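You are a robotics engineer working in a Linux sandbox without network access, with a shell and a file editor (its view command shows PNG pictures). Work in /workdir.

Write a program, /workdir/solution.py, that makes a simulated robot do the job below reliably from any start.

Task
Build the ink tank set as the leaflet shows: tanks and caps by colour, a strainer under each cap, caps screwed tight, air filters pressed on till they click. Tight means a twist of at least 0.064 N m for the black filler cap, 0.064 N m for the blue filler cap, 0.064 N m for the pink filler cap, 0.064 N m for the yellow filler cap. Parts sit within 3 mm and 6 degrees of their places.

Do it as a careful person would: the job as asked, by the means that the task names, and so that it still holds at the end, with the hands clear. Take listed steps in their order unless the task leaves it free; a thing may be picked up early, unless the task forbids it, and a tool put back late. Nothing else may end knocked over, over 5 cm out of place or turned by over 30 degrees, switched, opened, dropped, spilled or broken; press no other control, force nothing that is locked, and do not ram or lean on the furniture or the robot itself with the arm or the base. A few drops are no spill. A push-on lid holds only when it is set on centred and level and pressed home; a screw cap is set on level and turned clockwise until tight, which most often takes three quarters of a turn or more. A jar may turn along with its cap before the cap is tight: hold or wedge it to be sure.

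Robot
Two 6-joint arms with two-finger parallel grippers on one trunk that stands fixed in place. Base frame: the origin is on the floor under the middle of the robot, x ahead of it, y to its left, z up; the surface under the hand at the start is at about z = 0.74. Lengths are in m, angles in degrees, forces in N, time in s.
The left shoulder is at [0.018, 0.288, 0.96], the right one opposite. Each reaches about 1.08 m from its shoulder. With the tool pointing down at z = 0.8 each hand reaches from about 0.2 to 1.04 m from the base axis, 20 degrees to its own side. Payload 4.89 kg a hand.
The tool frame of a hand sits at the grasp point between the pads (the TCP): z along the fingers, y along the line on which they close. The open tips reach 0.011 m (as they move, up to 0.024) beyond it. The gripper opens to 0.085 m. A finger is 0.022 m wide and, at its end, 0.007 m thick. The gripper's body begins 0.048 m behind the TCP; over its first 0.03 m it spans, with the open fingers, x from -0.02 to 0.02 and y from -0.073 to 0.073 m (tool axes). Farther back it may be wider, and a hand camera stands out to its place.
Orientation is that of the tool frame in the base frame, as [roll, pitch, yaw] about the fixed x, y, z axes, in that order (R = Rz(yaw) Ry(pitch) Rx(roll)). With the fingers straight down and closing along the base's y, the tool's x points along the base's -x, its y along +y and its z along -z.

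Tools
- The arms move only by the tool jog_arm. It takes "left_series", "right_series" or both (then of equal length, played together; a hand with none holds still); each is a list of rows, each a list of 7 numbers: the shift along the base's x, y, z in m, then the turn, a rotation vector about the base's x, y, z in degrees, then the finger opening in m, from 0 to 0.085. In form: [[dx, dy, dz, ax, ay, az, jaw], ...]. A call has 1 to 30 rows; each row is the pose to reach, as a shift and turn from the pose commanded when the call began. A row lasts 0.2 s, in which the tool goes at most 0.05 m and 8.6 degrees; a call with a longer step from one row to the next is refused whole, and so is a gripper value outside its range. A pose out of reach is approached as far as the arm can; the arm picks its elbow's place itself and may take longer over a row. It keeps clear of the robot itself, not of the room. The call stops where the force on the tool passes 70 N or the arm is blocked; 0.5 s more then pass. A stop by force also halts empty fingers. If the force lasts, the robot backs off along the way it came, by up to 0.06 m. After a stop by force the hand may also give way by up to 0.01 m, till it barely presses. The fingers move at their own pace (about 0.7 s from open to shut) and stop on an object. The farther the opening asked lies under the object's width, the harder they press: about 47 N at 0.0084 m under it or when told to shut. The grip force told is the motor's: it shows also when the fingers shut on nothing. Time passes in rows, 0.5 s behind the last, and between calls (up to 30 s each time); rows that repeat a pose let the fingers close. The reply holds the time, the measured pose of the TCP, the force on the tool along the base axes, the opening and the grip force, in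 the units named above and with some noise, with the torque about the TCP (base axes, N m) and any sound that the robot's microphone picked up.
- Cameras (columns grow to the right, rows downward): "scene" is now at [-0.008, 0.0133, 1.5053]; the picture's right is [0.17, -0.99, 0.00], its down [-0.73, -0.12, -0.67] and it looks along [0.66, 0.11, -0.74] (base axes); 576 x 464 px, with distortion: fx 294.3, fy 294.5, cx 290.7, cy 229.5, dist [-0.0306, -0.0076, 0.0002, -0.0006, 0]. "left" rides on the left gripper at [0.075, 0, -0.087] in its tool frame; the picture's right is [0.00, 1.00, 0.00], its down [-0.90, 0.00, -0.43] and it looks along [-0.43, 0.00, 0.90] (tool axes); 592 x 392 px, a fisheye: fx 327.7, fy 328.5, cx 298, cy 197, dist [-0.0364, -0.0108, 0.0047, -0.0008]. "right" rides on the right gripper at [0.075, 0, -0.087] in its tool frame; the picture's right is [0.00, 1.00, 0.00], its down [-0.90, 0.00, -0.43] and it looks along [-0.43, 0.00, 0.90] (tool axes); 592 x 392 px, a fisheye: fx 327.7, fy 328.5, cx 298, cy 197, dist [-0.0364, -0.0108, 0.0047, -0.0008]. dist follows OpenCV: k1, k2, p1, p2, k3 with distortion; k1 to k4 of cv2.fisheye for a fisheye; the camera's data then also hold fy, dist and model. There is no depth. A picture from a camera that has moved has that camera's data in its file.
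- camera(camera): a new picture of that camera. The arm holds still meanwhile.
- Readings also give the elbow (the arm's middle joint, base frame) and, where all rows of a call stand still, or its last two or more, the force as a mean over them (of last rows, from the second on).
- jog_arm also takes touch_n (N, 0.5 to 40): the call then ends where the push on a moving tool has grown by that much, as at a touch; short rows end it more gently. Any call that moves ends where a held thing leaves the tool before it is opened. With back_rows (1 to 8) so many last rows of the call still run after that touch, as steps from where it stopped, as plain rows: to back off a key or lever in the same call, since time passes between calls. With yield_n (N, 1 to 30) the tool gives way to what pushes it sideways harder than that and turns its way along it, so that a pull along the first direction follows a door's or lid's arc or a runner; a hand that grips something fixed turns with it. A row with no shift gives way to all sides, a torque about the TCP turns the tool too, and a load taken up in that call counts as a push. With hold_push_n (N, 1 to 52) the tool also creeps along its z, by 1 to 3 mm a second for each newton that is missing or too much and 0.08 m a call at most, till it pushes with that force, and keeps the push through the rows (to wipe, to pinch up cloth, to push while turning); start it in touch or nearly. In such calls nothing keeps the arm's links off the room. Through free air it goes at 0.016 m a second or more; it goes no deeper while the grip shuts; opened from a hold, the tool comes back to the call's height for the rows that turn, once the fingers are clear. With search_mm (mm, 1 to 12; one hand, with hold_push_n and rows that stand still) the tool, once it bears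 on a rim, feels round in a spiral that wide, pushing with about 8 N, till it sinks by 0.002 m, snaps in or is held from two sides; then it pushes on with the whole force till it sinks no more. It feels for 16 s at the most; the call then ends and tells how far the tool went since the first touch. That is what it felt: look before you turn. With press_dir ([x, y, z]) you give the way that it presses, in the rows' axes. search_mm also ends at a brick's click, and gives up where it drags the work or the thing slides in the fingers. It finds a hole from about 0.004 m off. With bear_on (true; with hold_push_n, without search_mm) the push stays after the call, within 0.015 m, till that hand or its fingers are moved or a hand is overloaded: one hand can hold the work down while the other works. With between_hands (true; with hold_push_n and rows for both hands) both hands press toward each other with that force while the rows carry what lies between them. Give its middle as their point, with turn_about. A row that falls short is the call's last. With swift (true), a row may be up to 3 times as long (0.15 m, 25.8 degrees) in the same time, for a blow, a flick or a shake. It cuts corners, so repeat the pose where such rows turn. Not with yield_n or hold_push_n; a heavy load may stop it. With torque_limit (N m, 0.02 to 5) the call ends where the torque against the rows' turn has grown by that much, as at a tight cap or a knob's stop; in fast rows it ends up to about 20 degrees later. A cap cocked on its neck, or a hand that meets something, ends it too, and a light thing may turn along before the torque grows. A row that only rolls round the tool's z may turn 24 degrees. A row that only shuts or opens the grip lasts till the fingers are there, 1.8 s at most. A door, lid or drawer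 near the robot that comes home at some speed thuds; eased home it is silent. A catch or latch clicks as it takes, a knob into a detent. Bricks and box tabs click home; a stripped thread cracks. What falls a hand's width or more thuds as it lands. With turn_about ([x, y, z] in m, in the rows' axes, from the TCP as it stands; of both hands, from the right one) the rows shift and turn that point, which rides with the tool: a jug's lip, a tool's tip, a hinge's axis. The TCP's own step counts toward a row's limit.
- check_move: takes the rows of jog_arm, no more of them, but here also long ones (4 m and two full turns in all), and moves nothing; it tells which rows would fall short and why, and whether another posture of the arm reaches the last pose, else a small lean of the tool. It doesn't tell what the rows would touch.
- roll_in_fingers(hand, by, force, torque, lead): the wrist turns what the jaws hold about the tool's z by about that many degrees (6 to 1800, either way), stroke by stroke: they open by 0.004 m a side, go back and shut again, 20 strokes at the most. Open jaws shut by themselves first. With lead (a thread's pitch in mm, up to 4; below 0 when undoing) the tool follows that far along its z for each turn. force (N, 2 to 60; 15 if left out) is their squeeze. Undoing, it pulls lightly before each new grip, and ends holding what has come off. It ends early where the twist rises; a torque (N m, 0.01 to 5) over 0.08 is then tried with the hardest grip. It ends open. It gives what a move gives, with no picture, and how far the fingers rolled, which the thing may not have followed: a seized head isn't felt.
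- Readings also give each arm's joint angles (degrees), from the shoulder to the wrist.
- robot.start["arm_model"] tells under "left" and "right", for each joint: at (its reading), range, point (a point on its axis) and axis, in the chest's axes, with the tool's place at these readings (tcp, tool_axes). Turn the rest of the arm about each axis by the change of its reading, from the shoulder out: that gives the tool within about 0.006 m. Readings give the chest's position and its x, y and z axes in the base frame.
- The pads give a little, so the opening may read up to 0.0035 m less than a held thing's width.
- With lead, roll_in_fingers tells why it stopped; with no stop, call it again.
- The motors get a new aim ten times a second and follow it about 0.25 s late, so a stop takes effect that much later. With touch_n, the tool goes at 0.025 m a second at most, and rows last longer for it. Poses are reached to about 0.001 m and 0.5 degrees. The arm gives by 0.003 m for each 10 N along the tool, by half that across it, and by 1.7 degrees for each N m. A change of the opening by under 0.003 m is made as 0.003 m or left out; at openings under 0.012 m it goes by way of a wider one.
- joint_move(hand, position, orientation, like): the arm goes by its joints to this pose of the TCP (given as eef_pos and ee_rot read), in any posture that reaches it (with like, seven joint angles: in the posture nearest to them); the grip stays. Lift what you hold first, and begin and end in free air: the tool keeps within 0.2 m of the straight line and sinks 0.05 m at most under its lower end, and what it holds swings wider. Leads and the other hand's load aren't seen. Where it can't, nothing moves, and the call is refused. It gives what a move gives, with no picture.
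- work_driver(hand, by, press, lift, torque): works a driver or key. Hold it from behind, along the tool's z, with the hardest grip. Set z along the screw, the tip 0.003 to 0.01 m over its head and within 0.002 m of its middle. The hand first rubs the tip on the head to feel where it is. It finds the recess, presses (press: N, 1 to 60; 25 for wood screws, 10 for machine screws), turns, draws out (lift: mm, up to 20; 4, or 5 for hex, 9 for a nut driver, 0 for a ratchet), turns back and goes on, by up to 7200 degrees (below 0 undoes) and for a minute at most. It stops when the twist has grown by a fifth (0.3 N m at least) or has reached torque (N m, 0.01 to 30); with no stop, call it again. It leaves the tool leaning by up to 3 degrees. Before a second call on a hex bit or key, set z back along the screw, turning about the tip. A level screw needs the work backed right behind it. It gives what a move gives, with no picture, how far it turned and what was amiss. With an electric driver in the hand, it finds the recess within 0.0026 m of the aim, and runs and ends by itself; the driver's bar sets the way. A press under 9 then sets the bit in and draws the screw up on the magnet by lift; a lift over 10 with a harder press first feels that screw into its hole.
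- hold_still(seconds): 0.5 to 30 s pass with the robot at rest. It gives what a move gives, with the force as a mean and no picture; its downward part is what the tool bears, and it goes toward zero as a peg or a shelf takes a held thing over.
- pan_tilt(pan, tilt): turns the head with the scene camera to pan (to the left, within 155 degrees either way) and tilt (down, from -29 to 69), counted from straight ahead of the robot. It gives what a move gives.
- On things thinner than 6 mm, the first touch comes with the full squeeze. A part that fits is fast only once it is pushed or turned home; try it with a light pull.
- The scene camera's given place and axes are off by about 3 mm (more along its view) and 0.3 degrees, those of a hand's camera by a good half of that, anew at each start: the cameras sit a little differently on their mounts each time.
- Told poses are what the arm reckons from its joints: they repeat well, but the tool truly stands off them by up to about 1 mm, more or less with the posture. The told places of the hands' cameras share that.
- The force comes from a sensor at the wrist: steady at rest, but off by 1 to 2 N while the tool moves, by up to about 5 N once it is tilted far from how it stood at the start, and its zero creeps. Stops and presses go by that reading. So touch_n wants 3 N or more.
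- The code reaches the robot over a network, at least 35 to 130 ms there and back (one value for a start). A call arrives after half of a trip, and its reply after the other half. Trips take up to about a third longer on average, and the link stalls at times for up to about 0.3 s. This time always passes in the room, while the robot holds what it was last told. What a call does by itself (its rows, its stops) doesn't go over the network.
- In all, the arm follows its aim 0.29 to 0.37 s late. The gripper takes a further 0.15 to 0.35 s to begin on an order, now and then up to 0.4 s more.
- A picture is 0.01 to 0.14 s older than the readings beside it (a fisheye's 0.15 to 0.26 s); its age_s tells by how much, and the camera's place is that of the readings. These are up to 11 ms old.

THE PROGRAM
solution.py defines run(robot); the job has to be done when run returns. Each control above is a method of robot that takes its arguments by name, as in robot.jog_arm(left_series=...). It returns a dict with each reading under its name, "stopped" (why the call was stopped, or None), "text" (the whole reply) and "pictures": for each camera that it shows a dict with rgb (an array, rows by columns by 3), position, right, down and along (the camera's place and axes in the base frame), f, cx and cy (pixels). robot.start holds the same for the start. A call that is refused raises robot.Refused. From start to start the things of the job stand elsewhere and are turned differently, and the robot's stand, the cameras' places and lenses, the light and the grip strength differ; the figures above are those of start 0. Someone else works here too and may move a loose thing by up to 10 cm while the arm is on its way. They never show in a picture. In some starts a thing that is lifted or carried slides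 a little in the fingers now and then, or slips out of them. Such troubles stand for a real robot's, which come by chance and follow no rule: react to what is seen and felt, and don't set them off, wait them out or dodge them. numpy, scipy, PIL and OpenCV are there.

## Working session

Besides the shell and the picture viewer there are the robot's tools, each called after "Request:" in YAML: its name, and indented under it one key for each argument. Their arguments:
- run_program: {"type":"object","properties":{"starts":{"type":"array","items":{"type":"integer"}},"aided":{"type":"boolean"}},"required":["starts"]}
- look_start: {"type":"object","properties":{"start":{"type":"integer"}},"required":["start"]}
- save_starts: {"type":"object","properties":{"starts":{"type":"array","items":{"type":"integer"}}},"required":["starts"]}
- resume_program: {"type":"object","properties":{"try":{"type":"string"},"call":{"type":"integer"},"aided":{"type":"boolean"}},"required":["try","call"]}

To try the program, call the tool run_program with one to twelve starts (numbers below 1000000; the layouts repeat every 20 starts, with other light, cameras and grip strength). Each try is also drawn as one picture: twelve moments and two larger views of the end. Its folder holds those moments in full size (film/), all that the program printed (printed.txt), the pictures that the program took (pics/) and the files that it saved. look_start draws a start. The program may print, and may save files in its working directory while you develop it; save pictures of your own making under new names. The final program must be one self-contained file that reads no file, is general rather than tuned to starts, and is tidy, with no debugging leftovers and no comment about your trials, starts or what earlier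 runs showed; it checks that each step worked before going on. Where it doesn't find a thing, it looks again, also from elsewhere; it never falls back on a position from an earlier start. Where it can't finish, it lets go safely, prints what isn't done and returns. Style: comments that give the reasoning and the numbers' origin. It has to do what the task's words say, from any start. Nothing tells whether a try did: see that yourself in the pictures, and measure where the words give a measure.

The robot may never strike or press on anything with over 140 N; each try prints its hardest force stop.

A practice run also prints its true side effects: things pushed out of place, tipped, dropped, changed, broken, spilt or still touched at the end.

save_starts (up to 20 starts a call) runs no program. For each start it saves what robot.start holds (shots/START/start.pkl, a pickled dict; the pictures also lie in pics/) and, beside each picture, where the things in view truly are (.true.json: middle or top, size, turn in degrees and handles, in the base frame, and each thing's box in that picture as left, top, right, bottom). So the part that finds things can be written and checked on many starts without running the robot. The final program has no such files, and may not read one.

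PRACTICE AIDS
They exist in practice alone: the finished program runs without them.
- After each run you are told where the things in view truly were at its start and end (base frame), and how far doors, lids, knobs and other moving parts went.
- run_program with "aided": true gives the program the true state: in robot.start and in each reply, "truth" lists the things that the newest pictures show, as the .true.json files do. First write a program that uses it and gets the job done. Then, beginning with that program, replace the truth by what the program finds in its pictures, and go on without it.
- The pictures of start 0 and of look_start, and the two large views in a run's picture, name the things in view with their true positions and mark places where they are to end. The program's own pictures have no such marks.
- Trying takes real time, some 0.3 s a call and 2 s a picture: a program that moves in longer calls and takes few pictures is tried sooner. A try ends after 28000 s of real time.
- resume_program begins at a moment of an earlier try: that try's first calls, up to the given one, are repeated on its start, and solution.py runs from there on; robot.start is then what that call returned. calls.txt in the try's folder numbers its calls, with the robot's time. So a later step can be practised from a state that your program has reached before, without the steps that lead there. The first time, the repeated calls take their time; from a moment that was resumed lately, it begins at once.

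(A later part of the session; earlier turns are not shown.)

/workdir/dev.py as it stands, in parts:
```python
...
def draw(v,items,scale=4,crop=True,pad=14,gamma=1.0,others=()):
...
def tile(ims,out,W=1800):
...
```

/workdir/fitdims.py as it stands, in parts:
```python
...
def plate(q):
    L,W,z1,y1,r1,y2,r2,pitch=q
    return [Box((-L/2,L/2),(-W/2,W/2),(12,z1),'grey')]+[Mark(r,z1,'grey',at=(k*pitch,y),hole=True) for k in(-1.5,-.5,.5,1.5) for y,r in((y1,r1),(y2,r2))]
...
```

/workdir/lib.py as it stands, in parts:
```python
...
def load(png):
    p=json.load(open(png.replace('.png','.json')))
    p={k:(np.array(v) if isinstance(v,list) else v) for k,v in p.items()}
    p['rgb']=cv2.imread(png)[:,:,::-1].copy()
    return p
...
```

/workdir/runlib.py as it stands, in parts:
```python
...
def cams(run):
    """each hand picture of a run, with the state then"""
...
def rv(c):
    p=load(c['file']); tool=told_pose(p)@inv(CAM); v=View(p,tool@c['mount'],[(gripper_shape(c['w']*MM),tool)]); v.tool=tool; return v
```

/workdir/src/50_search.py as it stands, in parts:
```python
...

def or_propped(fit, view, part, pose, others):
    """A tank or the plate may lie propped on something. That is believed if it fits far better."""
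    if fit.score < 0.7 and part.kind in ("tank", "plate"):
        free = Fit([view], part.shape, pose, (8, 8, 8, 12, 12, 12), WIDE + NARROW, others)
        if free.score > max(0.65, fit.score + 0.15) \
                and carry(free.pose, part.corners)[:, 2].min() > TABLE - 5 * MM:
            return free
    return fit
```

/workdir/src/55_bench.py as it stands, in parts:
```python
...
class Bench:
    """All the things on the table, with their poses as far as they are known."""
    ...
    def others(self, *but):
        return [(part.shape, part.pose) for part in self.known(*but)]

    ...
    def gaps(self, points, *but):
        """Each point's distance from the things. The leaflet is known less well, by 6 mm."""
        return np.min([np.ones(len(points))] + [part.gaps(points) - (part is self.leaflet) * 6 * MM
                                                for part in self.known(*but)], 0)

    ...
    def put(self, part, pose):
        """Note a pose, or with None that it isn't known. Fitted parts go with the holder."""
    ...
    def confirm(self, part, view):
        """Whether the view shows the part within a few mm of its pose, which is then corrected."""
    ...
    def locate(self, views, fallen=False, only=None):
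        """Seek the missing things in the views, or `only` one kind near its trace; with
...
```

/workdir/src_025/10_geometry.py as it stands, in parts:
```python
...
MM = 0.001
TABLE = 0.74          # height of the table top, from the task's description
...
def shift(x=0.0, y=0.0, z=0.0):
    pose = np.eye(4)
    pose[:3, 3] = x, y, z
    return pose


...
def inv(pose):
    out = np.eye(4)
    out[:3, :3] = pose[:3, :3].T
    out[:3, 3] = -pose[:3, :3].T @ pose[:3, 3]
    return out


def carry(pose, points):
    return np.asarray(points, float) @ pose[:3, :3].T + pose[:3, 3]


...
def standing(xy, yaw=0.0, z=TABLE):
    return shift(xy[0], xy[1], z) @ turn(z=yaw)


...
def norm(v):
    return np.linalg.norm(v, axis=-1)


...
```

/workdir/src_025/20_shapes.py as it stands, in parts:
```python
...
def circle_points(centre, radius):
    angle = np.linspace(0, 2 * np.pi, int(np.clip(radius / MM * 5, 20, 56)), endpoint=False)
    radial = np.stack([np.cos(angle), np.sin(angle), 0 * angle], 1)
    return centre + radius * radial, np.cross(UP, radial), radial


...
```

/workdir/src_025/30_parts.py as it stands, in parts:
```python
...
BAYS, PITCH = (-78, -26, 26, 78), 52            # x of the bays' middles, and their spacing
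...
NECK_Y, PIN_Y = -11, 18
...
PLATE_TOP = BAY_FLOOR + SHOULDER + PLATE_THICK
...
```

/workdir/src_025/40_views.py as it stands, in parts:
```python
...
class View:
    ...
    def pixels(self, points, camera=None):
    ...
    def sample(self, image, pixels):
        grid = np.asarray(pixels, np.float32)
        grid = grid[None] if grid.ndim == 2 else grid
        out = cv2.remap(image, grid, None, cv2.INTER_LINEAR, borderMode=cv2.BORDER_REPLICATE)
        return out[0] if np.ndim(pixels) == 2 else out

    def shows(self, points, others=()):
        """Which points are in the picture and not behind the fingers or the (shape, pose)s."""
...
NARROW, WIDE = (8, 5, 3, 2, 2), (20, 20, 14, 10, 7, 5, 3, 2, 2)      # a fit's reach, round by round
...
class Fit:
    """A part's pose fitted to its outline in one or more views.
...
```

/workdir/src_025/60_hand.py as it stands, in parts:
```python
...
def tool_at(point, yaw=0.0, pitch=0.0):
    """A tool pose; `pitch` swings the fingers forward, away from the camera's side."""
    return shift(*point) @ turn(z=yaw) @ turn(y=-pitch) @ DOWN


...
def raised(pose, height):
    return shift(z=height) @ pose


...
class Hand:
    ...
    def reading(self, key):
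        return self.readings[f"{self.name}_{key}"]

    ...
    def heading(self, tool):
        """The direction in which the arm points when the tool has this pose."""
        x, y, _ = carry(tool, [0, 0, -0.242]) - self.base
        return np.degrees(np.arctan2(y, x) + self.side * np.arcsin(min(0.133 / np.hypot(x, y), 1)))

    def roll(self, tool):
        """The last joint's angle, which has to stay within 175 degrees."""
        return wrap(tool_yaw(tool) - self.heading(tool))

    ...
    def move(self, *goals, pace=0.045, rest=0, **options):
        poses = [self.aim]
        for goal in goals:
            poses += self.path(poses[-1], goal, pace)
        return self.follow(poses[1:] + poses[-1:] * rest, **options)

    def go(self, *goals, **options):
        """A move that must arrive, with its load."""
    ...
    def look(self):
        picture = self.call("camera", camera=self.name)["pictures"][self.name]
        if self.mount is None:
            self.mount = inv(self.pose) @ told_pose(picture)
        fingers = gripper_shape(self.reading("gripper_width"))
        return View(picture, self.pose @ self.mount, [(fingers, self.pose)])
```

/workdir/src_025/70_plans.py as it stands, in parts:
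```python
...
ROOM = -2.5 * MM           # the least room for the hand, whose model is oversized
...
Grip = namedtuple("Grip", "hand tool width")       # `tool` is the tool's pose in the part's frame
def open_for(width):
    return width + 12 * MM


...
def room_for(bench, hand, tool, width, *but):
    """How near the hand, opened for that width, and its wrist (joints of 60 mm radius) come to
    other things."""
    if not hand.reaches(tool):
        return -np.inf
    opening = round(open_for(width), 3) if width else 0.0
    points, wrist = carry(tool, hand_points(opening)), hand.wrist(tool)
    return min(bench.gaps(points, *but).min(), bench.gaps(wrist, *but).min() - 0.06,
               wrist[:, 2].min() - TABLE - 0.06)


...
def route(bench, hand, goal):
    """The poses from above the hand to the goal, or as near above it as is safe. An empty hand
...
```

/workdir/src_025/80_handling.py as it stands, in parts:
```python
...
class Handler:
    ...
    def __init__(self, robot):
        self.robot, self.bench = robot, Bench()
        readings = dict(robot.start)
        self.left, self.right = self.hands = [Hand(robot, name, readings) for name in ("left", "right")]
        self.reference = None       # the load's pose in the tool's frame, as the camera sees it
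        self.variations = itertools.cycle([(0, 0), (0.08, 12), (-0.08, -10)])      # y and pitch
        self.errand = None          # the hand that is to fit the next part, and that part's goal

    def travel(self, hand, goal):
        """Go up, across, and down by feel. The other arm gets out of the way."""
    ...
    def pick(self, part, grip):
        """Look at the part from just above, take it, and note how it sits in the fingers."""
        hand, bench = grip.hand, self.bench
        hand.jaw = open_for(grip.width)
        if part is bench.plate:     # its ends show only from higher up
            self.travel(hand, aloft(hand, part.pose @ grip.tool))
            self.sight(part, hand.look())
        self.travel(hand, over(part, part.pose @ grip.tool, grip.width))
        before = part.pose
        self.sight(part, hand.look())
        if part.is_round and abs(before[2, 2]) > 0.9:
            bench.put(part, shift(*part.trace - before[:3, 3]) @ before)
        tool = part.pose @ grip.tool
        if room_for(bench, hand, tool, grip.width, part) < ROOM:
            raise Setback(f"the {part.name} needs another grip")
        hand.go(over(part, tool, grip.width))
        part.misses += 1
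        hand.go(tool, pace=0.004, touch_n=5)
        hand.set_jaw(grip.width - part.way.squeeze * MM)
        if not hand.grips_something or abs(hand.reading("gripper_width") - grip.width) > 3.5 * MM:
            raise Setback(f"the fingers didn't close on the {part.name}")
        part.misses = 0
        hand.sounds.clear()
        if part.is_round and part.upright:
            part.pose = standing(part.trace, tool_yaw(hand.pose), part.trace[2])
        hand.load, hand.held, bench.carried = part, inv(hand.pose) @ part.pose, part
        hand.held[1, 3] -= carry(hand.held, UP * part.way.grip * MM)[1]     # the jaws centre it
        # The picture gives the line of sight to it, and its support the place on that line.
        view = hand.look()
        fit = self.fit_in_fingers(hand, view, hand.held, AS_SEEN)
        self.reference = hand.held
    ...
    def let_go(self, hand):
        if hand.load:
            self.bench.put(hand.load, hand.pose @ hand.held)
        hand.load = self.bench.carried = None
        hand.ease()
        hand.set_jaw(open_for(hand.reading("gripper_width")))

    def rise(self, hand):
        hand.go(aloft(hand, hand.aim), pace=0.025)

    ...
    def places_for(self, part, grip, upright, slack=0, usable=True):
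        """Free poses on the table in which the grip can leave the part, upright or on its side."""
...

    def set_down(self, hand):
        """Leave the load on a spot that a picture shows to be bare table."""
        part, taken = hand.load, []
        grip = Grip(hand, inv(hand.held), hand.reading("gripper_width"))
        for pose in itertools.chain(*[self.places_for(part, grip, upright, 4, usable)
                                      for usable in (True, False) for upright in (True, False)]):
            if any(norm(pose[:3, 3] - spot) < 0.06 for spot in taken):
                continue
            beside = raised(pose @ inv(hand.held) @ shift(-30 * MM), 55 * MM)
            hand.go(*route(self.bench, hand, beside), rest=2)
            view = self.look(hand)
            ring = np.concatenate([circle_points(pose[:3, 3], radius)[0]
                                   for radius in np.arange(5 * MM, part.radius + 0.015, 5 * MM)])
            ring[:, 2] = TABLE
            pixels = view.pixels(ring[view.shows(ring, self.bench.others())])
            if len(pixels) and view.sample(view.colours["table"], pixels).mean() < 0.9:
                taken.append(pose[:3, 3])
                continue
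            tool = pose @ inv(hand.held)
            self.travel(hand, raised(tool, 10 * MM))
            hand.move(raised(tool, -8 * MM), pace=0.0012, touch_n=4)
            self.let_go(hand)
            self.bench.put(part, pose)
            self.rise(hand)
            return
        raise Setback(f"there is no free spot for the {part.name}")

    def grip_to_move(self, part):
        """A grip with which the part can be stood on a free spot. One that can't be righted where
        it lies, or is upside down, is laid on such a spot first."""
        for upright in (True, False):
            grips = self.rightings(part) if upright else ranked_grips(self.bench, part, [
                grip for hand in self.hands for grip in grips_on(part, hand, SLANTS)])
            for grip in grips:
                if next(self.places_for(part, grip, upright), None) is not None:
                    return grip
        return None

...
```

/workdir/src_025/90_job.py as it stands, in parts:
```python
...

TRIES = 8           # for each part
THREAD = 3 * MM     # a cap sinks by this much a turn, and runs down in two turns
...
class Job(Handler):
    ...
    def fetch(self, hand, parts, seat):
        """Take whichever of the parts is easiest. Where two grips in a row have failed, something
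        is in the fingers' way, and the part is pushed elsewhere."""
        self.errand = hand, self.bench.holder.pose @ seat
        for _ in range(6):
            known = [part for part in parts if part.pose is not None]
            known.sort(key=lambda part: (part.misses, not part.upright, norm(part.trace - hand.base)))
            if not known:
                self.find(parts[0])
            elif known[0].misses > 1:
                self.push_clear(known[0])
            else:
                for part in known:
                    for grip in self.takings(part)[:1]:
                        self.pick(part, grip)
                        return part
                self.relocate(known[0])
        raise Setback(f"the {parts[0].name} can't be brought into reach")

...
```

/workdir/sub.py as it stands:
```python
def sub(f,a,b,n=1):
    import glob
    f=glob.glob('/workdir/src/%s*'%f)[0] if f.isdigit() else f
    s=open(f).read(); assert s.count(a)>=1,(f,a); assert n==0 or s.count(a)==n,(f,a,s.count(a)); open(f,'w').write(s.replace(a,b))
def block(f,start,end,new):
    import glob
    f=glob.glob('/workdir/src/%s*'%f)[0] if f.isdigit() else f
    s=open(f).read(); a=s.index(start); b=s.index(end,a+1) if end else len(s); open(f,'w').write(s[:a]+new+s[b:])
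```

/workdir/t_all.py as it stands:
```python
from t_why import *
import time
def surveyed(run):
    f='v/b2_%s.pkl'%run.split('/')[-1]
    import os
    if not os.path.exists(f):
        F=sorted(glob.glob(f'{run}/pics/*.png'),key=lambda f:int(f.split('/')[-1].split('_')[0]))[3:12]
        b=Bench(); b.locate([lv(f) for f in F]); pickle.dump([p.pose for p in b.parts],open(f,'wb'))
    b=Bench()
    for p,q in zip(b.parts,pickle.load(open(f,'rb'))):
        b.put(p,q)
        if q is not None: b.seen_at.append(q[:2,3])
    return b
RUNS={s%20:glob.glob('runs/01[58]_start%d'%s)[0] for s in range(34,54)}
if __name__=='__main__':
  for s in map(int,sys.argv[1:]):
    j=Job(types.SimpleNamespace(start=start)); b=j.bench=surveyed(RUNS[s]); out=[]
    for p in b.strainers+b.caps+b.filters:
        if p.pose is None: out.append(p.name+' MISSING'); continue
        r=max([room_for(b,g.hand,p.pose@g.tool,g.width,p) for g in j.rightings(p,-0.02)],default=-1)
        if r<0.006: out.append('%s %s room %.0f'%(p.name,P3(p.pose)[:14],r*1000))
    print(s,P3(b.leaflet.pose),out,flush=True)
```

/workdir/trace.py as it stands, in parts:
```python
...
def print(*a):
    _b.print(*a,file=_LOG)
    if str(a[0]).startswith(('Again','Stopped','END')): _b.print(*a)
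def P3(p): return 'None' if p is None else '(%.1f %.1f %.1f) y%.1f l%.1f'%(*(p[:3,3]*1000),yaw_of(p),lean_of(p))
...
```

```bash
cd /workdir; export OMP_NUM_THREADS=1 OPENBLAS_NUM_THREADS=1; awk '/#344 /,/#368 /' runs/026_start21/printed.txt | grep -v "^  #3.. r[0-9]" | cut -c1-140 | head -70; sed -n 878,905p runs/026_start28/printed.txt | cut -c1-170
```

```text
  #344 r cam look<pick<_pick r1130
    fit confirm<sight<pick 0.62/86 [-0.88  0.02  0.03  0.    0.01  0.  ] (760.9 123.9 764.6) y-0.0 l180.0
    fit confirm<sight<pick 0.62/86 [-0.87  0.02  0.03  0.    0.01  0.  ] (760.9 123.9 764.6) y-0.0 l180.0
  #348 r cam look<pick<_pick r1137
    fit fit_in_fingers<pick<_pick 0.91/32 [-0.1  -1.02  0.7   0.01 -2.35  0.  ] (760.5 125.3 763.9) y0.0 l177.7
    held (-5.7 1.2 7.6) [-144.2  -59.6   52.9] ref (-7.6 0.8 10.1) [-143.7  -60.4   56. ]
>> set_down ['right'] cpu 108
  #351 r cam look<look<set_down r1149
    fit look<set_down<relocate 0.21/33 [-0. -0. -0.  0. -0.  0.] (442.1 160.7 865.9) y-3.8 l88.1
    fit fit_in_fingers<look<set_down 0.53/47 [-0.7  -0.08 -0.87  0.02  1.6  -0.  ] (441.6 161.6 866.3) y-1.6 l89.2
    fit fit_in_fingers<look<set_down 0.57/35 [ 0.21 -0.04 -3.75  0.01  4.22 -0.  ] (442.3 159.9 861.7) y2.1 l91.1
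    fit fit_in_fingers<look<set_down 0.79/34 [ 0.23 -0.08 -6.58  0.02  2.21 -0.  ] (442.4 158.1 857.7) y-0.7 l89.6
    fit fit_in_fingers<look<set_down 0.63/35 [ 0.05  0.08  4.73  0.01  4.85 -0.  ] (442.0 159.8 861.5) y3.0 l91.5
    fit fit_in_fingers<look<set_down 0.00/0 [0. 0. 0. 0. 0. 0.] (442.1 156.9 870.5) y-3.8 l88.1
    fit fit_in_fingers<look<set_down 0.39/44 [ 0.31  0.05  0.27 -0.03  0.33 -0.  ] (442.3 160.3 868.5) y11.4 l103.3
    fit fit_in_fingers<look<set_down 0.55/44 [ 1.4  -0.05 -4.18 -0.02 -1.35 -0.  ] (443.1 160.2 864.8) y9.2 l102.1
    fit fit_in_fingers<look<set_down 0.22/54 [ 0.75  0.09  0.22 -0.02  1.03  0.  ] (442.6 151.2 860.5) y12.3 l103.8
    fit fit_in_fingers<look<set_down 0.74/46 [ 1.43  0.14  5.11 -0.08 -0.49 -0.  ] (443.0 159.6 862.1) y10.3 l102.6
    fit fit_in_fingers<look<set_down 0.36/58 [-0.32 -0.09 -4.27  0.02 -0.92  0.  ] (441.9 160.8 874.4) y9.8 l102.4
    fit fit_in_fingers<look<set_down 0.46/57 [-0.36 -0.   -1.56 -0.02 -0.47 -0.  ] (441.9 161.7 862.9) y-18.6 l72.7
    fit fit_in_fingers<look<set_down 0.28/53 [-0.01  0.01 -0.48  0.    0.4  -0.  ] (442.1 156.0 859.1) y-17.5 l73.3
    fit fit_in_fingers<look<set_down 0.36/53 [ 0.44  0.06 -3.71 -0.02  0.81  0.  ] (442.5 154.4 854.0) y-17.0 l73.6
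    fit fit_in_fingers<look<set_down 0.46/48 [ 0.16  0.    2.77 -0.01  0.08  0.  ] (442.1 161.3 859.2) y-17.9 l73.1
    fit fit_in_fingers<look<set_down 0.36/64 [ 3.31  0.19 -3.48 -0.07  4.95  0.  ] (444.6 158.9 864.6) y-11.6 l76.5
    SLIDE blue cap (-5.7 1.2 7.6) [-144.2  -59.6   52.9] -> (-10.2 0.9 15.0) [-144.7  -59.    49.9]
  #353 r cam look<look<set_down r1164
    fit look<set_down<relocate 0.65/34 [ 0. -0. -0.  0.  0.  0.] (418.8 219.6 927.6) y-177.1 l88.3
  #355 r cam look<look<set_down r1175
    fit look<set_down<relocate 0.65/34 [-0. -0.  0.  0.  0.  0.] (698.1 -42.2 962.3) y153.2 l88.4
  #357 r cam look<look<set_down r1185
    fit look<set_down<relocate 0.68/34 [ 0.  0. -0.  0.  0.  0.] (386.4 -90.6 804.6) y-64.5 l88.2
  #359 r cam look<look<set_down r1195
    fit look<set_down<relocate 0.65/34 [-0. -0.  0.  0.  0.  0.] (496.7 50.4 833.3) y75.5 l88.3
Again, since there is no free spot for the blue cap
>> free_hands [] cpu 112
>> set_down ['right'] cpu 112
  #361 r cam look<look<set_down r1202
    fit look<set_down<free_hands 0.47/34 [-0. -0.  0.  0. -0.  0.] (442.6 160.2 816.3) y-2.4 l88.1
    fit fit_in_fingers<look<set_down 0.58/33 [ 0.2   0.   -0.19  0.01  1.75 -0.  ] (442.7 160.3 816.1) y0.0 l89.4
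    fit fit_in_fingers<look<set_down 0.69/42 [-0.01 -0.05 -3.21  0.02  1.06 -0.  ] (442.5 158.7 812.4) y-1.0 l88.9
    fit fit_in_fingers<look<set_down 0.53/49 [ 0.32 -0.06 -5.99  0.01  0.64 -0.  ] (442.7 156.7 808.3) y-1.5 l88.6
    fit fit_in_fingers<look<set_down 0.27/44 [-1.55 -0.17  0.03  0.02 -0.52 -0.  ] (441.4 163.9 812.5) y-3.2 l87.8
    fit fit_in_fingers<look<set_down 0.17/40 [-0.5  -0.07 -1.57  0.02 -0.91  0.  ] (442.1 158.0 821.2) y-3.7 l87.5
    fit fit_in_fingers<look<set_down 0.55/53 [-1.35  0.2   0.46  0.01  4.21 -0.  ] (441.8 161.5 819.6) y17.6 l106.1
    fit fit_in_fingers<look<set_down 0.37/60 [-1.76 -0.25 -4.7   0.04  0.37 -0.  ] (441.2 161.9 817.0) y12.7 l103.4
    fit fit_in_fingers<look<set_down 0.47/58 [ 1.08 -0.01 -5.08 -0.02  1.47  0.  ] (443.3 158.0 811.6) y14.1 l104.2
    fit fit_in_fingers<look<set_down 0.35/62 [-0.65 -0.02  4.22 -0.02 -1.21 -0.  ] (442.1 161.8 813.4) y10.6 l102.3
    fit fit_in_fingers<look<set_down 0.98/45 [ 0.67 -0.18 -4.93 -0.03 -2.14 -0.  ] (442.9 163.4 823.9) y9.4 l101.6
    fit fit_in_fingers<look<set_down 0.34/56 [ 1.75  0.14  0.03 -0.02  3.24  0.  ] (443.9 157.1 813.4) y-12.6 l75.4
    fit fit_in_fingers<look<set_down 0.31/54 [ 0.07  0.02 -2.92 -0.01  0.31  0.  ] (442.6 155.6 809.9) y-16.4 l73.3
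    fit fit_in_fingers<look<set_down 0.00/71 [ 0.45  0.06 -0.06 -0.01  0.35  0.  ] (442.8 148.1 806.7) y-16.3 l73.4
    fit fit_in_fingers<look<set_down 0.28/46 [ 1.24  0.1  -2.25 -0.02 -1.21 -0.  ] (443.6 163.2 808.4) y-18.2 l72.3
    fit fit_in_fingers<look<set_down 0.38/61 [ 2.28  0.16 -5.13 -0.03  2.46  0.  ] (444.3 158.2 816.3) y-13.6 l74.9
    SLIDE blue cap (-10.2 0.9 15.0) [-144.7  -59.    49.9] -> (-12.3 0.9 18.6) [-144.9  -58.7   48.4]
  #363 r cam look<look<set_down r1215
    fit look<set_down<free_hands 0.62/42 [ 0.  0.  0. -0.  0. -0.] (419.0 219.9 952.3) y-175.4 l88.4
  #365 r cam look<look<set_down r1227
    fit look<set_down<free_hands 0.62/42 [-0.  0.  0. -0.  0. -0.] (698.3 -42.0 961.0) y154.4 l88.3
  #367 r cam look<look<set_down r1235
    fit look<set_down<free_hands 0.52/42 [ 0.    0.   -0.01 -0.    0.    0.  ] (386.3 -90.1 803.4) y-62.7 l88.6
    fit fit_in_fingers<look<set_down 0.52/44 [-0.33 -0.06 -0.49  0.02  0.89 -0.  ] (386.6 -89.6 803.6) y-61.4 l89.2
    fit fit_in_fingers<look<set_down 0.43/53 [-0.2  -0.07 -3.36  0.02  1.   -0.  ] (385.0 -90.5 799.7) y-61.2 l89.3
    fit fit_in_fingers<look<set_down 0.50/60 [-0.46 -0.15 -6.41  0.03  0.46 -0.  ] (383.4 -91.0 796.1) y-62.0 l88.9
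    fit fit_in_fingers<look<set_down 0.40/48 [-1.57 -0.17 -1.47  0.01  0.25 -0.  ] (390.3 -86.5 799.7) y-62.3 l88.8
    fit fit_in_fingers<look<set_down 0.00/54 [-0.3  -0.04 -1.21  0.02 -2.13  0.  ] (384.0 -91.0 808.3) y-65.7 l87.1
    fit fit_in_fingers<look<set_down 0.38/63 [-0.49 -0.07 -1.32  0.02 -1.86  0.  ] (390.0 -87.7 806.2) y-50.5 l102.3
    fit fit_in_fingers<look<set_down 0.45/64 [-0.38 -0.12 -5.77  0.03 -1.97  0.  ] (389.7 -87.8 803.4) y-50.6 l102.2
    fit fit_in_fingers<look<set_down 0.35/63 [-0.27 -0.14 -4.51  0.01 -1.8   0.  ] (384.5 -90.7 799.3) y-50.4 l102.3
    fit fit_in_fingers<look<set_down 0.50/62 [-0.31  0.03  3.17 -0.02 -2.5  -0.  ] (389.6 -88.2 800.3) y-51.3 l101.8
    fit fit_in_fingers<look<set_down 0.56/50 [-0.66  0.13 -4.37  0.02  4.4  -0.  ] (389.3 -88.0 811.8) y-42.5 l106.7
    fit look<set_down<relocate 0.46/71 [-0. -0. -0.  0. -0. -0.] (662.4 311.3 803.8) y-177.1 l81.8
    fit fit_in_fingers<look<set_down 0.50/72 [ 0.13 -0.05  0.5  -0.01 -2.09 -0.  ] (661.9 311.3 803.7) y-177.3 l79.7
    fit fit_in_fingers<look<set_down 0.64/72 [-1.01 -0.08 -2.3  -0.02 -3.95 -0.  ] (664.8 311.4 798.5) y-177.4 l77.8
    fit fit_in_fingers<look<set_down 0.27/75 [-0.09  0.06 -0.3  -0.01  0.35  0.  ] (662.7 311.2 791.8) y-177.1 l82.1
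    fit fit_in_fingers<look<set_down 0.19/72 [-0.27 -0.04 -1.48  0.01 -0.38  0.  ] (669.9 311.6 803.8) y-177.2 l81.4
    fit fit_in_fingers<look<set_down 0.50/72 [-0.92 -0.06 -5.11  0.   -2.55  0.  ] (661.6 311.3 804.0) y-177.3 l79.2
    fit fit_in_fingers<look<set_down 0.20/70 [-0.15  0.   -1.23 -0.   -0.97 -0.  ] (663.1 311.3 807.5) y1.8 l95.8
    fit fit_in_fingers<look<set_down 0.32/73 [ 0.07 -0.26 -2.59  0.05  0.22 -0.  ] (664.5 311.6 801.4) y1.8 l97.0
    fit fit_in_fingers<look<set_down 0.19/75 [-0.29 -0.07 -2.69  0.02 -0.71  0.  ] (664.6 311.4 795.8) y1.8 l96.1
    fit fit_in_fingers<look<set_down 0.16/69 [ 0.36  0.    3.66  0.    0.12 -0.  ] (664.3 311.4 806.4) y1.8 l96.9
    fit fit_in_fingers<look<set_down 0.11/74 [-0.44 -0.03 -2.61  0.   -0.52  0.  ] (658.5 311.1 808.0) y1.8 l96.3
    fit fit_in_fingers<look<set_down 0.64/72 [-0.15 -0.06 -1.23 -0.01  8.38  0.  ] (663.2 311.4 800.0) y-177.2 l75.2
    fit fit_in_fingers<look<set_down 0.59/69 [-0.67 -0.1  -4.63  0.01  4.81 -0.  ] (666.5 311.5 793.1) y-177.3 l71.6
    fit fit_in_fingers<look<set_down 0.19/69 [ 0.76  0.06  1.81  0.01  1.53 -0.  ] (660.1 311.1 788.4) y-177.4 l68.3
    fit fit_in_fingers<look<set_down 0.64/72 [ 2.16 -0.06  4.08 -0.02  9.16  0.  ] (663.4 311.4 800.0) y-177.2 l75.9
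    fit fit_in_fingers<look<set_down 0.60/70 [-2.32 -0.07 -6.55  0.02  7.05 -0.  ] (662.9 311.3 799.9) y-177.3 l73.8
    SLIDE air filter (-14.6 0.4 18.1) [ 127.2    0.3 -127.2] -> (-17.0 0.4 23.5) [ 122.7    0.2 -131.5]
  #541 r1792 t1094 l _follow<travel<set_down n3  -> (615.2 309.0 813.2) y2.4 l3.9 F[-0.1 -1.  -1.1] Tz0.000 w17.3/10.2 g35 
  #542 r1795 t1096 l _follow<travel<set_down n8 {'touch_n': 6} -> (615.3 309.0 780.5) y2.4 l3.8 F[-0.4 -1.   0.6] Tz0.020 w17.3/10.2 g34 
  #543 r1799 t1100 l _follow<set_down<relocate n15 {'touch_n': 4} -> (615.7 309.1 766.5) y2.4 l3.8 F[ 0.2 -0.8  0.9] Tz0.030 w17.3/10.2 g35 ['stopped in row 15 (left hand
  #544 r1801 t1102 l _follow<set_jaw<let_go n3  -> (615.7 309.1 766.5) y2.4 l3.8 F[ 0.3 -0.7  0.2] Tz0.030 w29.7/29.3 g0 
  #545 r1802 t1104 l _follow<rise<set_down n6  -> (615.2 309.1 893.1) y2.4 l3.8 F[-0.1 -1.  -1. ] Tz0.010 w29.7/29.3 g0 
>> relocate ['air filter'] cpu 97
>> pick ['air filter', ''] cpu 97
  #546 r1804 t1106 l _follow<travel<pick n5  -> (610.7 309.1 896.4) y2.0 l35.1 F[-1.  -0.6  0.8] Tz0.070 w29.7/29.2 g0 
  #547 r1807 t1111 l _follow<travel<pick n22 {'touch_n': 6} -> (610.3 309.0 792.8) y2.0 l35.0 F[-0.3 -0.3  0.9] Tz0.050 w29.7/29.2 g0 
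  #548 l cam look<pick<_pick r1808
    fit confirm<sight<pick 0.99/79 [ 0.06 -1.31  5.25 -2.23  0.01  0.  ] (628.7 311.1 748.5) y3.1 l90.0
```

```bash
cd /workdir; sed -n 374,420p runs/026_start27/printed.txt | cut -c1-190; echo; sed -n 434,475p runs/026_start22/printed.txt | cut -c1-190
```

```text
>> find ['strainer'] cpu 68
  #206 r674 t428 l _follow<travel<find n13  -> (762.6 153.4 1000.3) y-10.9 l15.0 F[ 0.7 -0.2 -0.2] Tz-0.020 w85.3/85.0 g0 
  #207 l cam look<look<find r674
>> locate [''] cpu 68
    at strainer (680.1 25.3 746.5) y150.0 l78.0
>> relocate ['strainer'] cpu 69
>> pick ['strainer', ''] cpu 70
  #208 r679 t433 l _follow<travel<pick n7  -> (654.1 39.5 897.1) y-29.4 l23.1 F[-0.7  0.8  1. ] Tz-0.040 w32.3/32.2 g0 
  #209 r682 t438 l _follow<travel<pick n21 {'touch_n': 6} -> (655.1 39.7 798.7) y-29.4 l23.0 F[-0.8  1.1  0.9] Tz-0.060 w32.3/32.2 g0 
  #210 l cam look<pick<_pick r683
    fit confirm<sight<pick 0.94/108 [ 0.02 -0.71 -1.09 -0.89 -0.01  0.  ] (681.4 25.4 746.3) y150.0 l78.0
  #211 r683 t439 l _follow<pick<_pick n1  -> (655.2 39.3 797.7) y-28.4 l23.0 F[-0.9  0.8  1.6] Tz-0.040 w32.3/32.2 g0 
  #212 r685 t441 l _follow<pick<_pick n7 {'touch_n': 5} -> (655.8 39.4 770.3) y-28.4 l23.0 F[-0.9  1.1  1.2] Tz-0.050 w32.3/32.2 g0 
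  #213 r686 t443 l _follow<set_jaw<pick n3  -> (655.7 39.4 770.4) y-28.4 l23.0 F[-0.9  0.8  1.3] Tz-0.040 w20.4/16.0 g17 
  #214 l cam look<pick<_pick r687
    fit fit_in_fingers<pick<_pick 0.69/84 [-0.29 -0.27 -0.08  0.   -0.27  0.  ] (681.7 25.8 746.6) y150.0 l77.7
  #215 r688 t444 l _follow<pick<_pick n2  -> (655.7 39.5 790.2) y-28.4 l23.0 F[-0.9  1.   0.8] Tz-0.060 w20.4/16.0 g17 
    held (-18.1 0.3 33.9) [  83.1   -0.2 -159.6] ref (-17.7 0.3 33.4) [  82.7   -0.2 -159.8]
>> set_down ['left'] cpu 70
  #216 r695 t449 l _follow<set_down<relocate n23  -> (680.7 345.1 897.3) y92.2 l55.1 F[1.  1.2 2.4] Tz-0.190 w20.4/16.0 g17 
  #217 l cam look<look<set_down r696
    fit look<set_down<relocate 0.82/84 [-0.03 -0.01 -0.01  0.   -0.01  0.  ] (680.9 327.8 863.6) y-88.0 l0.5
  #218 r697 t451 l _follow<travel<set_down n4  -> (681.4 327.1 897.6) y92.2 l55.1 F[0.5 0.9 2.9] Tz-0.130 w20.4/16.0 g17 
  #219 r703 t457 l _follow<travel<set_down n24 {'touch_n': 6} -> (682.0 327.1 783.9) y92.2 l55.1 F[0.8 1.5 2.8] Tz-0.160 w20.4/16.0 g17 
  #220 r706 t460 l _follow<set_down<relocate n15 {'touch_n': 4} -> (682.0 327.3 772.5) y92.2 l55.1 F[1.2 0.9 3. ] Tz-0.180 w20.4/16.0 g17 ['stopped in row 13 (left hand']
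  #221 r707 t461 l _follow<ease<let_go n1  -> (681.9 327.3 773.3) y92.2 l55.1 F[0.8 0.7 2.5] Tz-0.160 w20.4/16.0 g17 
  #222 r708 t462 l _follow<set_jaw<let_go n3  -> (681.9 327.3 773.4) y92.2 l55.1 F[0.9 0.9 2.3] Tz-0.170 w32.3/32.4 g0 
  #223 r709 t464 l _follow<rise<set_down n5  -> (681.6 327.5 890.4) y92.2 l55.0 F[0.9 0.8 2. ] Tz-0.180 w32.3/32.4 g0 
>> pick ['strainer', ''] cpu 70
  #224 r712 t468 l _follow<travel<pick n15  -> (681.8 309.5 897.9) y1.9 l0.2 F[-0.5  0.4  0.4] Tz-0.010 w32.3/32.2 g0 
  #225 r715 t473 l _follow<travel<pick n21 {'touch_n': 6} -> (681.9 309.4 798.5) y2.0 l0.1 F[-0.3 -0.2  1.3] Tz0.000 w32.3/32.2 g0 
  #226 l cam look<pick<_pick r716
    fit confirm<sight<pick 0.93/108 [-0.4   1.49 -0.04 -0.01  0.01  0.  ] (683.5 310.5 740.0) y-88.0 l0.0
  #227 r717 t474 l _follow<pick<_pick n1  -> (683.4 310.6 798.7) y2.0 l0.1 F[-0.4  0.2  0.4] Tz-0.010 w32.3/32.2 g0 
  #228 r718 t476 l _follow<pick<_pick n5 {'touch_n': 5} -> (683.6 310.6 782.4) y2.0 l0.1 F[-0.6  0.   0.7] Tz0.010 w32.3/32.2 g0 
  #229 r719 t477 l _follow<set_jaw<pick n3  -> (683.6 310.7 782.5) y2.0 l0.3 F[-0.6  0.3  0.8] Tz0.000 w20.4/16.0 g21 
  #230 l cam look<pick<_pick r720
    fit fit_in_fingers<pick<_pick 0.78/92 [ 0.87  0.28 -1.01  0.01 -0.21  0.  ] (684.3 310.9 738.9) y2.0 l0.2
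  #231 r721 t479 l _follow<pick<_pick n2  -> (683.3 310.8 803.1) y2.0 l0.3 F[-0.3  0.2  0.1] Tz-0.020 w20.4/16.0 g21 
    held (-0.0 0.4 42.5) [-0.3 -0.  -0. ] ref (-0.7 0.4 43.6) [-0.3 -0.2  0. ]
>> insert ['left', 'strainer', '', 3] cpu 71
  #232 r723 t480 l _follow<travel<view_set n16  -> (741.0 262.0 867.1) y-34.0 l0.1 F[-0.4 -0.1  0.5] Tz-0.010 w15.1/16.0 g0 ['stopped in row 6 (left hand): the held thing left the tool; the 
Again, since the strainer slipped out of the fingers
>> free_hands [] cpu 71
  #233 r724 t482 l _follow<set_jaw<let_go n3  -> (741.1 262.2 866.8) y-34.1 l0.1 F[-0.5  0.   0.6] Tz-0.020 w27.3/27.1 g0 
  #234 r725 t483 l _follow<rise<free_hands n2  -> (741.3 262.1 891.8) y-34.1 l0.1 F[-0.2  0.   0.2] Tz-0.020 w27.3/27.1 g0 
>> find ['strainer'] cpu 71

>> find ['strainer'] cpu 67
  #238 r731 t488 l _follow<travel<find n12  -> (694.0 127.4 1000.2) y-13.7 l14.8 F[-1.4 -0.6  0.4] Tz-0.070 w85.0/85.0 g0 
  #239 l cam look<look<find r732
>> locate [''] cpu 67
    at strainer (570.2 -9.4 746.5) y15.0 l78.0
>> relocate ['strainer'] cpu 68
>> pick ['strainer', ''] cpu 69
  #240 r737 t494 l _follow<travel<pick n16  -> (470.1 600.5 1080.1) y-0.2 l0.1 F[-0.7 -1.   2.1] Tz-0.010 w85.0/85.0 g0 
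  #241 r740 t498 r _follow<travel<pick n18  -> (602.7 -0.3 896.2) y15.1 l38.2 F[-2.4  0.3 -0.2] Tz0.140 w32.0/32.2 g0 
  #242 r742 t503 r _follow<travel<pick n21 {'touch_n': 6} -> (603.0 -0.7 797.3) y15.0 l38.2 F[-2.2  0.3  0.2] Tz0.160 w32.0/32.2 g0 
  #243 r cam look<pick<_pick r743
    fit confirm<sight<pick 0.56/124 [ 0.02  1.31 -1.72 -2.15  0.01  0.  ] (568.2 -8.6 746.1) y15.0 l78.0
    fit confirm<sight<pick 0.58/124 [ 0.03  1.29 -1.72 -2.19  0.01  0.  ] (568.2 -8.6 746.1) y15.0 l78.0
Again, since the strainer needs another grip
>> free_hands [] cpu 69
  #244 r744 t505 r _follow<set_jaw<let_go n3  -> (603.0 -0.8 797.2) y14.5 l38.2 F[-2.5  0.5  0.4] Tz0.170 w44.1/44.0 g0 
  #245 r745 t507 r _follow<rise<free_hands n4  -> (603.0 -0.5 892.8) y14.5 l38.2 F[-1.7  1.   0.1] Tz0.170 w44.1/44.0 g0 
>> relocate ['strainer'] cpu 69
>> pick ['strainer', ''] cpu 69
  #246 r747 t508 r _follow<travel<pick n4  -> (604.0 1.8 896.0) y16.9 l47.7 F[-3.1  0.4  0.7] Tz0.190 w32.0/32.2 g0 
  #247 r749 t514 r _follow<travel<pick n22 {'touch_n': 6} -> (603.2 1.4 795.5) y16.9 l47.8 F[-3.2  0.2  0. ] Tz0.190 w32.0/32.2 g0 
  #248 r cam look<pick<_pick r750
    fit confirm<sight<pick 0.64/124 [ 0.03  0.41 -0.03  0.75  0.02  0.  ] (568.1 -8.2 746.1) y15.0 l78.0
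    fit confirm<sight<pick 0.63/124 [ 0.03  0.41 -0.03  0.74  0.02  0.  ] (568.1 -8.2 746.1) y15.0 l78.0
Again, since the strainer needs another grip
>> free_hands [] cpu 69
  #249 r751 t515 r _follow<set_jaw<let_go n3  -> (603.3 1.5 795.5) y16.9 l47.8 F[-2.9  0.8  0.7] Tz0.230 w44.1/44.0 g0 
  #250 r752 t517 r _follow<rise<free_hands n4  -> (602.8 1.9 891.4) y16.9 l47.7 F[-3.2  0.6  0.4] Tz0.200 w44.1/44.0 g0 
>> relocate ['strainer'] cpu 69
>> pick ['strainer', ''] cpu 70
  #251 r756 t522 r _follow<travel<pick n18  -> (470.3 -599.7 1080.2) y0.3 l0.2 F[0.7 0.4 0.2] Tz0.020 w44.1/44.0 g0 
  #252 r758 t527 l _follow<travel<pick n18  -> (603.8 1.9 896.9) y16.0 l52.8 F[-1.7  0.1 -0.5] Tz0.020 w32.4/32.2 g0 
  #253 r761 t532 l _follow<travel<pick n22 {'touch_n': 6} -> (604.1 2.1 794.4) y16.0 l52.9 F[-1.  -0.5 -0.8] Tz-0.060 w32.4/32.2 g0 
  #254 l cam look<pick<_pick r762
    fit confirm<sight<pick 0.62/122 [ 0.05 -1.35  2.52 -0.68  0.03  0.  ] (570.8 -8.8 746.6) y15.0 l78.1
    fit confirm<sight<pick 0.63/122 [ 0.05 -1.34  2.53 -0.66  0.03  0.  ] (570.8 -8.8 746.6) y15.0 l78.1
  #255 r763 t533 l _follow<pick<_pick n1  -> (607.5 2.2 794.5) y16.5 l52.9 F[-1.  -0.5 -0.7] Tz-0.070 w32.4/32.2 g0 
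  #256 r765 t535 l _follow<pick<_pick n8 {'touch_n': 5} -> (607.5 2.2 765.3) y16.5 l52.9 F[-1.   0.6 -0.4] Tz0.060 w32.4/32.2 g0 
  #257 r767 t537 l _follow<set_jaw<pick n3  -> (607.4 2.2 765.2) y16.6 l53.2 F[-0.2  0.3 -1. ] Tz0.010 w19.9/16.0 g20 
  #258 l cam look<pick<_pick r767
    fit fit_in_fingers<pick<_pick 0.36/100 [ 0.15 -0.22  0.21 -0.   -0.56 -0.  ] (571.2 -9.1 746.5) y15.1 l77.5
  #259 r769 t538 l _follow<pick<_pick n2  -> (607.0 2.4 784.9) y16.6 l53.2 F[-1.1 -0.3 -0.5] Tz-0.050 w19.9/16.0 g20 
```

```bash
cd /workdir; export OMP_NUM_THREADS=1 OPENBLAS_NUM_THREADS=1; python3 - <<'E'
from sub import *
block('80','    def set_down(self, hand):','    def grip_to_move','''    def is_bare(self, hand, spot, tool):
        """Whether a picture shows only table round the spot where the tool is to leave its load.
        The hand looks from upright and aside, since a leaning hand hides that spot."""
        part, point = hand.load, [*spot[:2], tool[2, 3] + 55 * MM]
        above = tool_at(point, hand.heading(tool_at(point)) + hand.roll(tool))
        aside = shift(*np.add(part.way.aside, (-20, 0)) * MM)
        hand.go(*route(self.bench, hand, above @ aside), rest=2)
        view = self.look(hand)
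        disc = np.concatenate([circle_points(np.array([*spot[:2], TABLE]), radius)[0]
                               for radius in np.arange(5 * MM, part.radius + 15 * MM, 5 * MM)])
        fringe = circle_points(np.zeros(3), 6 * MM)[0][::5]
        disc = disc[np.all([view.shows(disc + step, self.bench.others()) for step in fringe], 0)]
        return not len(disc) or view.sample(view.colours["table"], view.pixels(disc)).mean() > 0.9

    def set_down(self, hand):
        """Leave the load on a spot that is seen to be bare, or else where it was taken."""
        part, blocked = hand.load, []
        grip = Grip(hand, inv(hand.held), hand.reading("gripper_width"))
        for pose in itertools.chain(*[self.places_for(part, grip, upright, 4, usable)
                                      for usable in (True, False) for upright in (True, False)]):
            if all(norm(pose[:3, 3] - spot) > 0.06 for spot in blocked):
                if self.is_bare(hand, pose[:3, 3], pose @ grip.tool):
                    tool = pose @ inv(hand.held)
                    break
                blocked.append(pose[:3, 3])
        else:
            pose, tool = None, self.taken_with
        self.travel(hand, raised(tool, 18 * MM))
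        hand.move(raised(tool, -12 * MM), pace=0.0012, touch_n=4)
        self.let_go(hand)
        self.bench.put(part, pose)
        self.rise(hand)

''')
sub('80','''        self.reference = None       # the load's pose in the tool's frame, as the camera sees it
''','''        self.reference = None       # the load's pose in the tool's frame, as the camera sees it
        self.taken_with = None      # the tool's pose when it took the load
''')
sub('80','''        hand.jaw = open_for(grip.width)
        if part is bench.plate:''','''        hand.jaw = open_for(grip.width)
        part.misses += 1
        if part is bench.plate:''')
sub('80','''        part.misses += 1
        hand.go(tool, pace=0.004, touch_n=5)''','''        hand.go(tool, pace=0.004, touch_n=5)''')
sub('80','''        part.misses = 0
        hand.sounds.clear()''','''        part.misses, self.taken_with = 0, tool
        hand.sounds.clear()''')
sub('80','grip.width, part) < ROOM:','grip.width, part) < ROOM - 1 * MM:')
sub('90','''Where two grips in a row have failed, something
        is in the fingers' way, and the part is pushed elsewhere."""''','''Where three tries in a row have failed, it lies
        badly, and is pushed elsewhere."""''')
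sub('90','known[0].misses > 1','known[0].misses > 2')
sub('90','TRIES = 8   ','TRIES = 12  ')
sub('70','''and its wrist (joints of 60 mm radius) come to
    other things."""''','''and its wrist come to other things. The wrist's
    joints are drums of 60 mm radius, whose rims reach 75 mm from their middles."""''')
sub('70','bench.gaps(wrist, *but).min() - 0.06','bench.gaps(wrist, *but).min() - 0.075')
block('50','def or_propped',None,'''def or_propped(fit, view, part, pose, others):
    """A loose part may lie on something or lean against it. That is believed if it fits far better."""
    if fit.score < 0.7 and part.way:
        freedom = (8, 8, 8, 12, 12, 0 if part.is_round else 12)
        free = Fit([view], part.shape, pose, freedom, WIDE + NARROW, others)
        if free.score > max(0.65, fit.score + 0.15) \\
                and carry(free.pose, part.corners)[:, 2].min() > TABLE - 5 * MM:
            return free
    return fit
''')
E
sed -i "s/m=re.match(r\">> (pick|insert|inspect)/m=re.match(r\">> (pick|insert|inspect|find)/" runlib.py
cat > t_x.py <<'E'
from runlib import *
C=cams('runs/026_start27')
b=Bench()
for k,t in enumerate(b.tanks): t.seat=shift(BAYS[k]*MM,0,.008)
b.plate.seat=shift(0,0,.078)
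for k,t in enumerate(b.strainers): t.seat=shift(BAYS[k]*MM,NECK_Y*MM,PLATE_TOP*MM)
for k in (0,1): b.caps[k].seat=shift(BAYS[k]*MM,-.011,.086)
b.put(b.holder,standing((.684,.173),1.6))
p=b.caps[2]; p.trace=np.array([.71,.146,.86]); ims=[]
for c in C:
    if c['n'] in (413,420,427):
        p.pose=None; v=rv(c); b.locate([v],True,p); print(c['n'],P3(p.pose)); ims.append(draw(v,[(p.shape,p.pose)],pad=40))
    if c['n'] in (416,423,430):
        v=rv(c); print(b.confirm(p,v),P3(p.pose)); ims.append(draw(v,[(p.shape,p.pose)],pad=40))
        p.pose=standing((.6833,.1082),0); print(b.confirm(p,v),P3(p.pose))
tile(ims,'v/a.png')
E
python3 t_x.py; cat t_plan2.py
```

```text
413 (684.8 101.0 755.8) yaw 90.66 lean 67.92
False (684.8 101.0 755.8) yaw 90.66 lean 67.92
True (683.9 120.7 750.8) yaw -0.25 lean 37.30
420 (687.2 105.8 737.7) yaw 0.16 lean 6.45
False (687.2 105.8 737.7) yaw 0.16 lean 6.45
True (688.1 119.0 748.5) yaw -3.15 lean 32.67
427 (685.4 107.3 740.0) yaw 0.00 lean 0.01
True (683.7 116.5 748.5) yaw -0.17 lean 24.89
False (683.3 108.2 740.0) yaw 0.00 lean 0.00
from t_all import *
import os,collections
class Sim(Job):
    def pick(self,part,grip):
        h=grip.hand; t=part.pose@grip.tool
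        self.log.append('%s%s%.0f/%.0f'%('' if part is self.target else '['+part.name+']',h.name[0],tool_lean(t),room_for(self.bench,h,t,grip.width,part)*1000)); self.g=grip; self.p=part
    def set_down(self,hand):
        pose=next(itertools.chain(*[self.places_for(self.p,self.g,u,4) for u in (True,False)]))
        self.bench.put(self.p,pose); self.log.append('>%.0f(%.0f)'%(lean_of(pose),tool_lean(pose@self.g.tool)))
    def push_clear(self,part):
        P=pushes(self.bench,part)
        for way,hand in itertools.product(P,self.hands):
            tool=pusher_for(self.bench,part,hand,way)
            if tool is not None:
                self.bench.put(part,shift(*way)@part.pose); self.log.append('PUSH%.0f/%.0f'%(norm(way)*1000,tool_lean(tool))); return
        raise Setback('no push of %d'%len(P))
    def find(self,part): raise Setback('lost')
def case(s,rng):
    j=Sim(types.SimpleNamespace(start=start)); b=j.bench=surveyed(RUNS[s]); j.log=[]
    steps=list(j.steps()); m=rng.choice(eval(os.environ.get("M","[0,0,1,1,2,3,4,5,6,9,11,13,15]")))
    for parts,bay in steps[:m]:
        p=[q for q in parts if q.seat is None][0]; p.seat=shift((0 if bay is None else BAYS[bay])*MM,*np.array(p.way.seat)*MM)
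    b.put(b.holder,b.holder.pose)
    parts,bay=steps[m]; p=[q for q in parts if q.seat is None][0]; seat=shift((0 if bay is None else BAYS[bay])*MM,*np.array(p.way.seat)*MM)
    for _ in range(5000):
        r=p.rests[rng.integers(1,len(p.rests))] if rng.random()<0.8 else np.eye(4)
        a=rng.uniform(0,7); u=rng.uniform(); pose=standing(p.trace[:2]*u+(1-u)*b.holder.trace[:2]+rng.uniform(0,.12)*np.array([np.cos(a),np.sin(a)]),rng.uniform(0,360))@r
        pts=carry(pose,np.r_[p.corners,p.corners/2+p.corners.mean(0)/2] if p.is_round else p.hull)
        g=b.gaps(pts,p).min()
        if 0<g<float(os.environ.get('G',.008)) and (b.leaflet.pose[:3,1]@(pose[:3,3]-b.leaflet.trace)<0): break
    near=min(b.known(p),key=lambda q:q.gaps(pts).min())
    b.put(p,pose); j.target=p
    return j,p,seat,near,g
if __name__=='__main__':
  bad=n=0
  for s in map(int,sys.argv[3:]):
    for k in range(int(sys.argv[2])):
      j,p,seat,near,g=case(s,np.random.default_rng([int(sys.argv[1]),s,k])); t0=time.time(); n+=1; pose=p.pose
      try: j.fetch(j.hand_for(seat),[p],seat); res='ok'
      except Setback as e: res='FAIL '+str(e); bad+=1
      if res!='ok' or re.search(r'PUSH|\[',' '.join(j.log)): print(s,k,p.name,P3(pose),'by',near.name,'%.0f'%(g*1000),' '.join(j.log),res,'%.0fs'%(time.time()-t0),flush=True)
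  print(bad,n)
```

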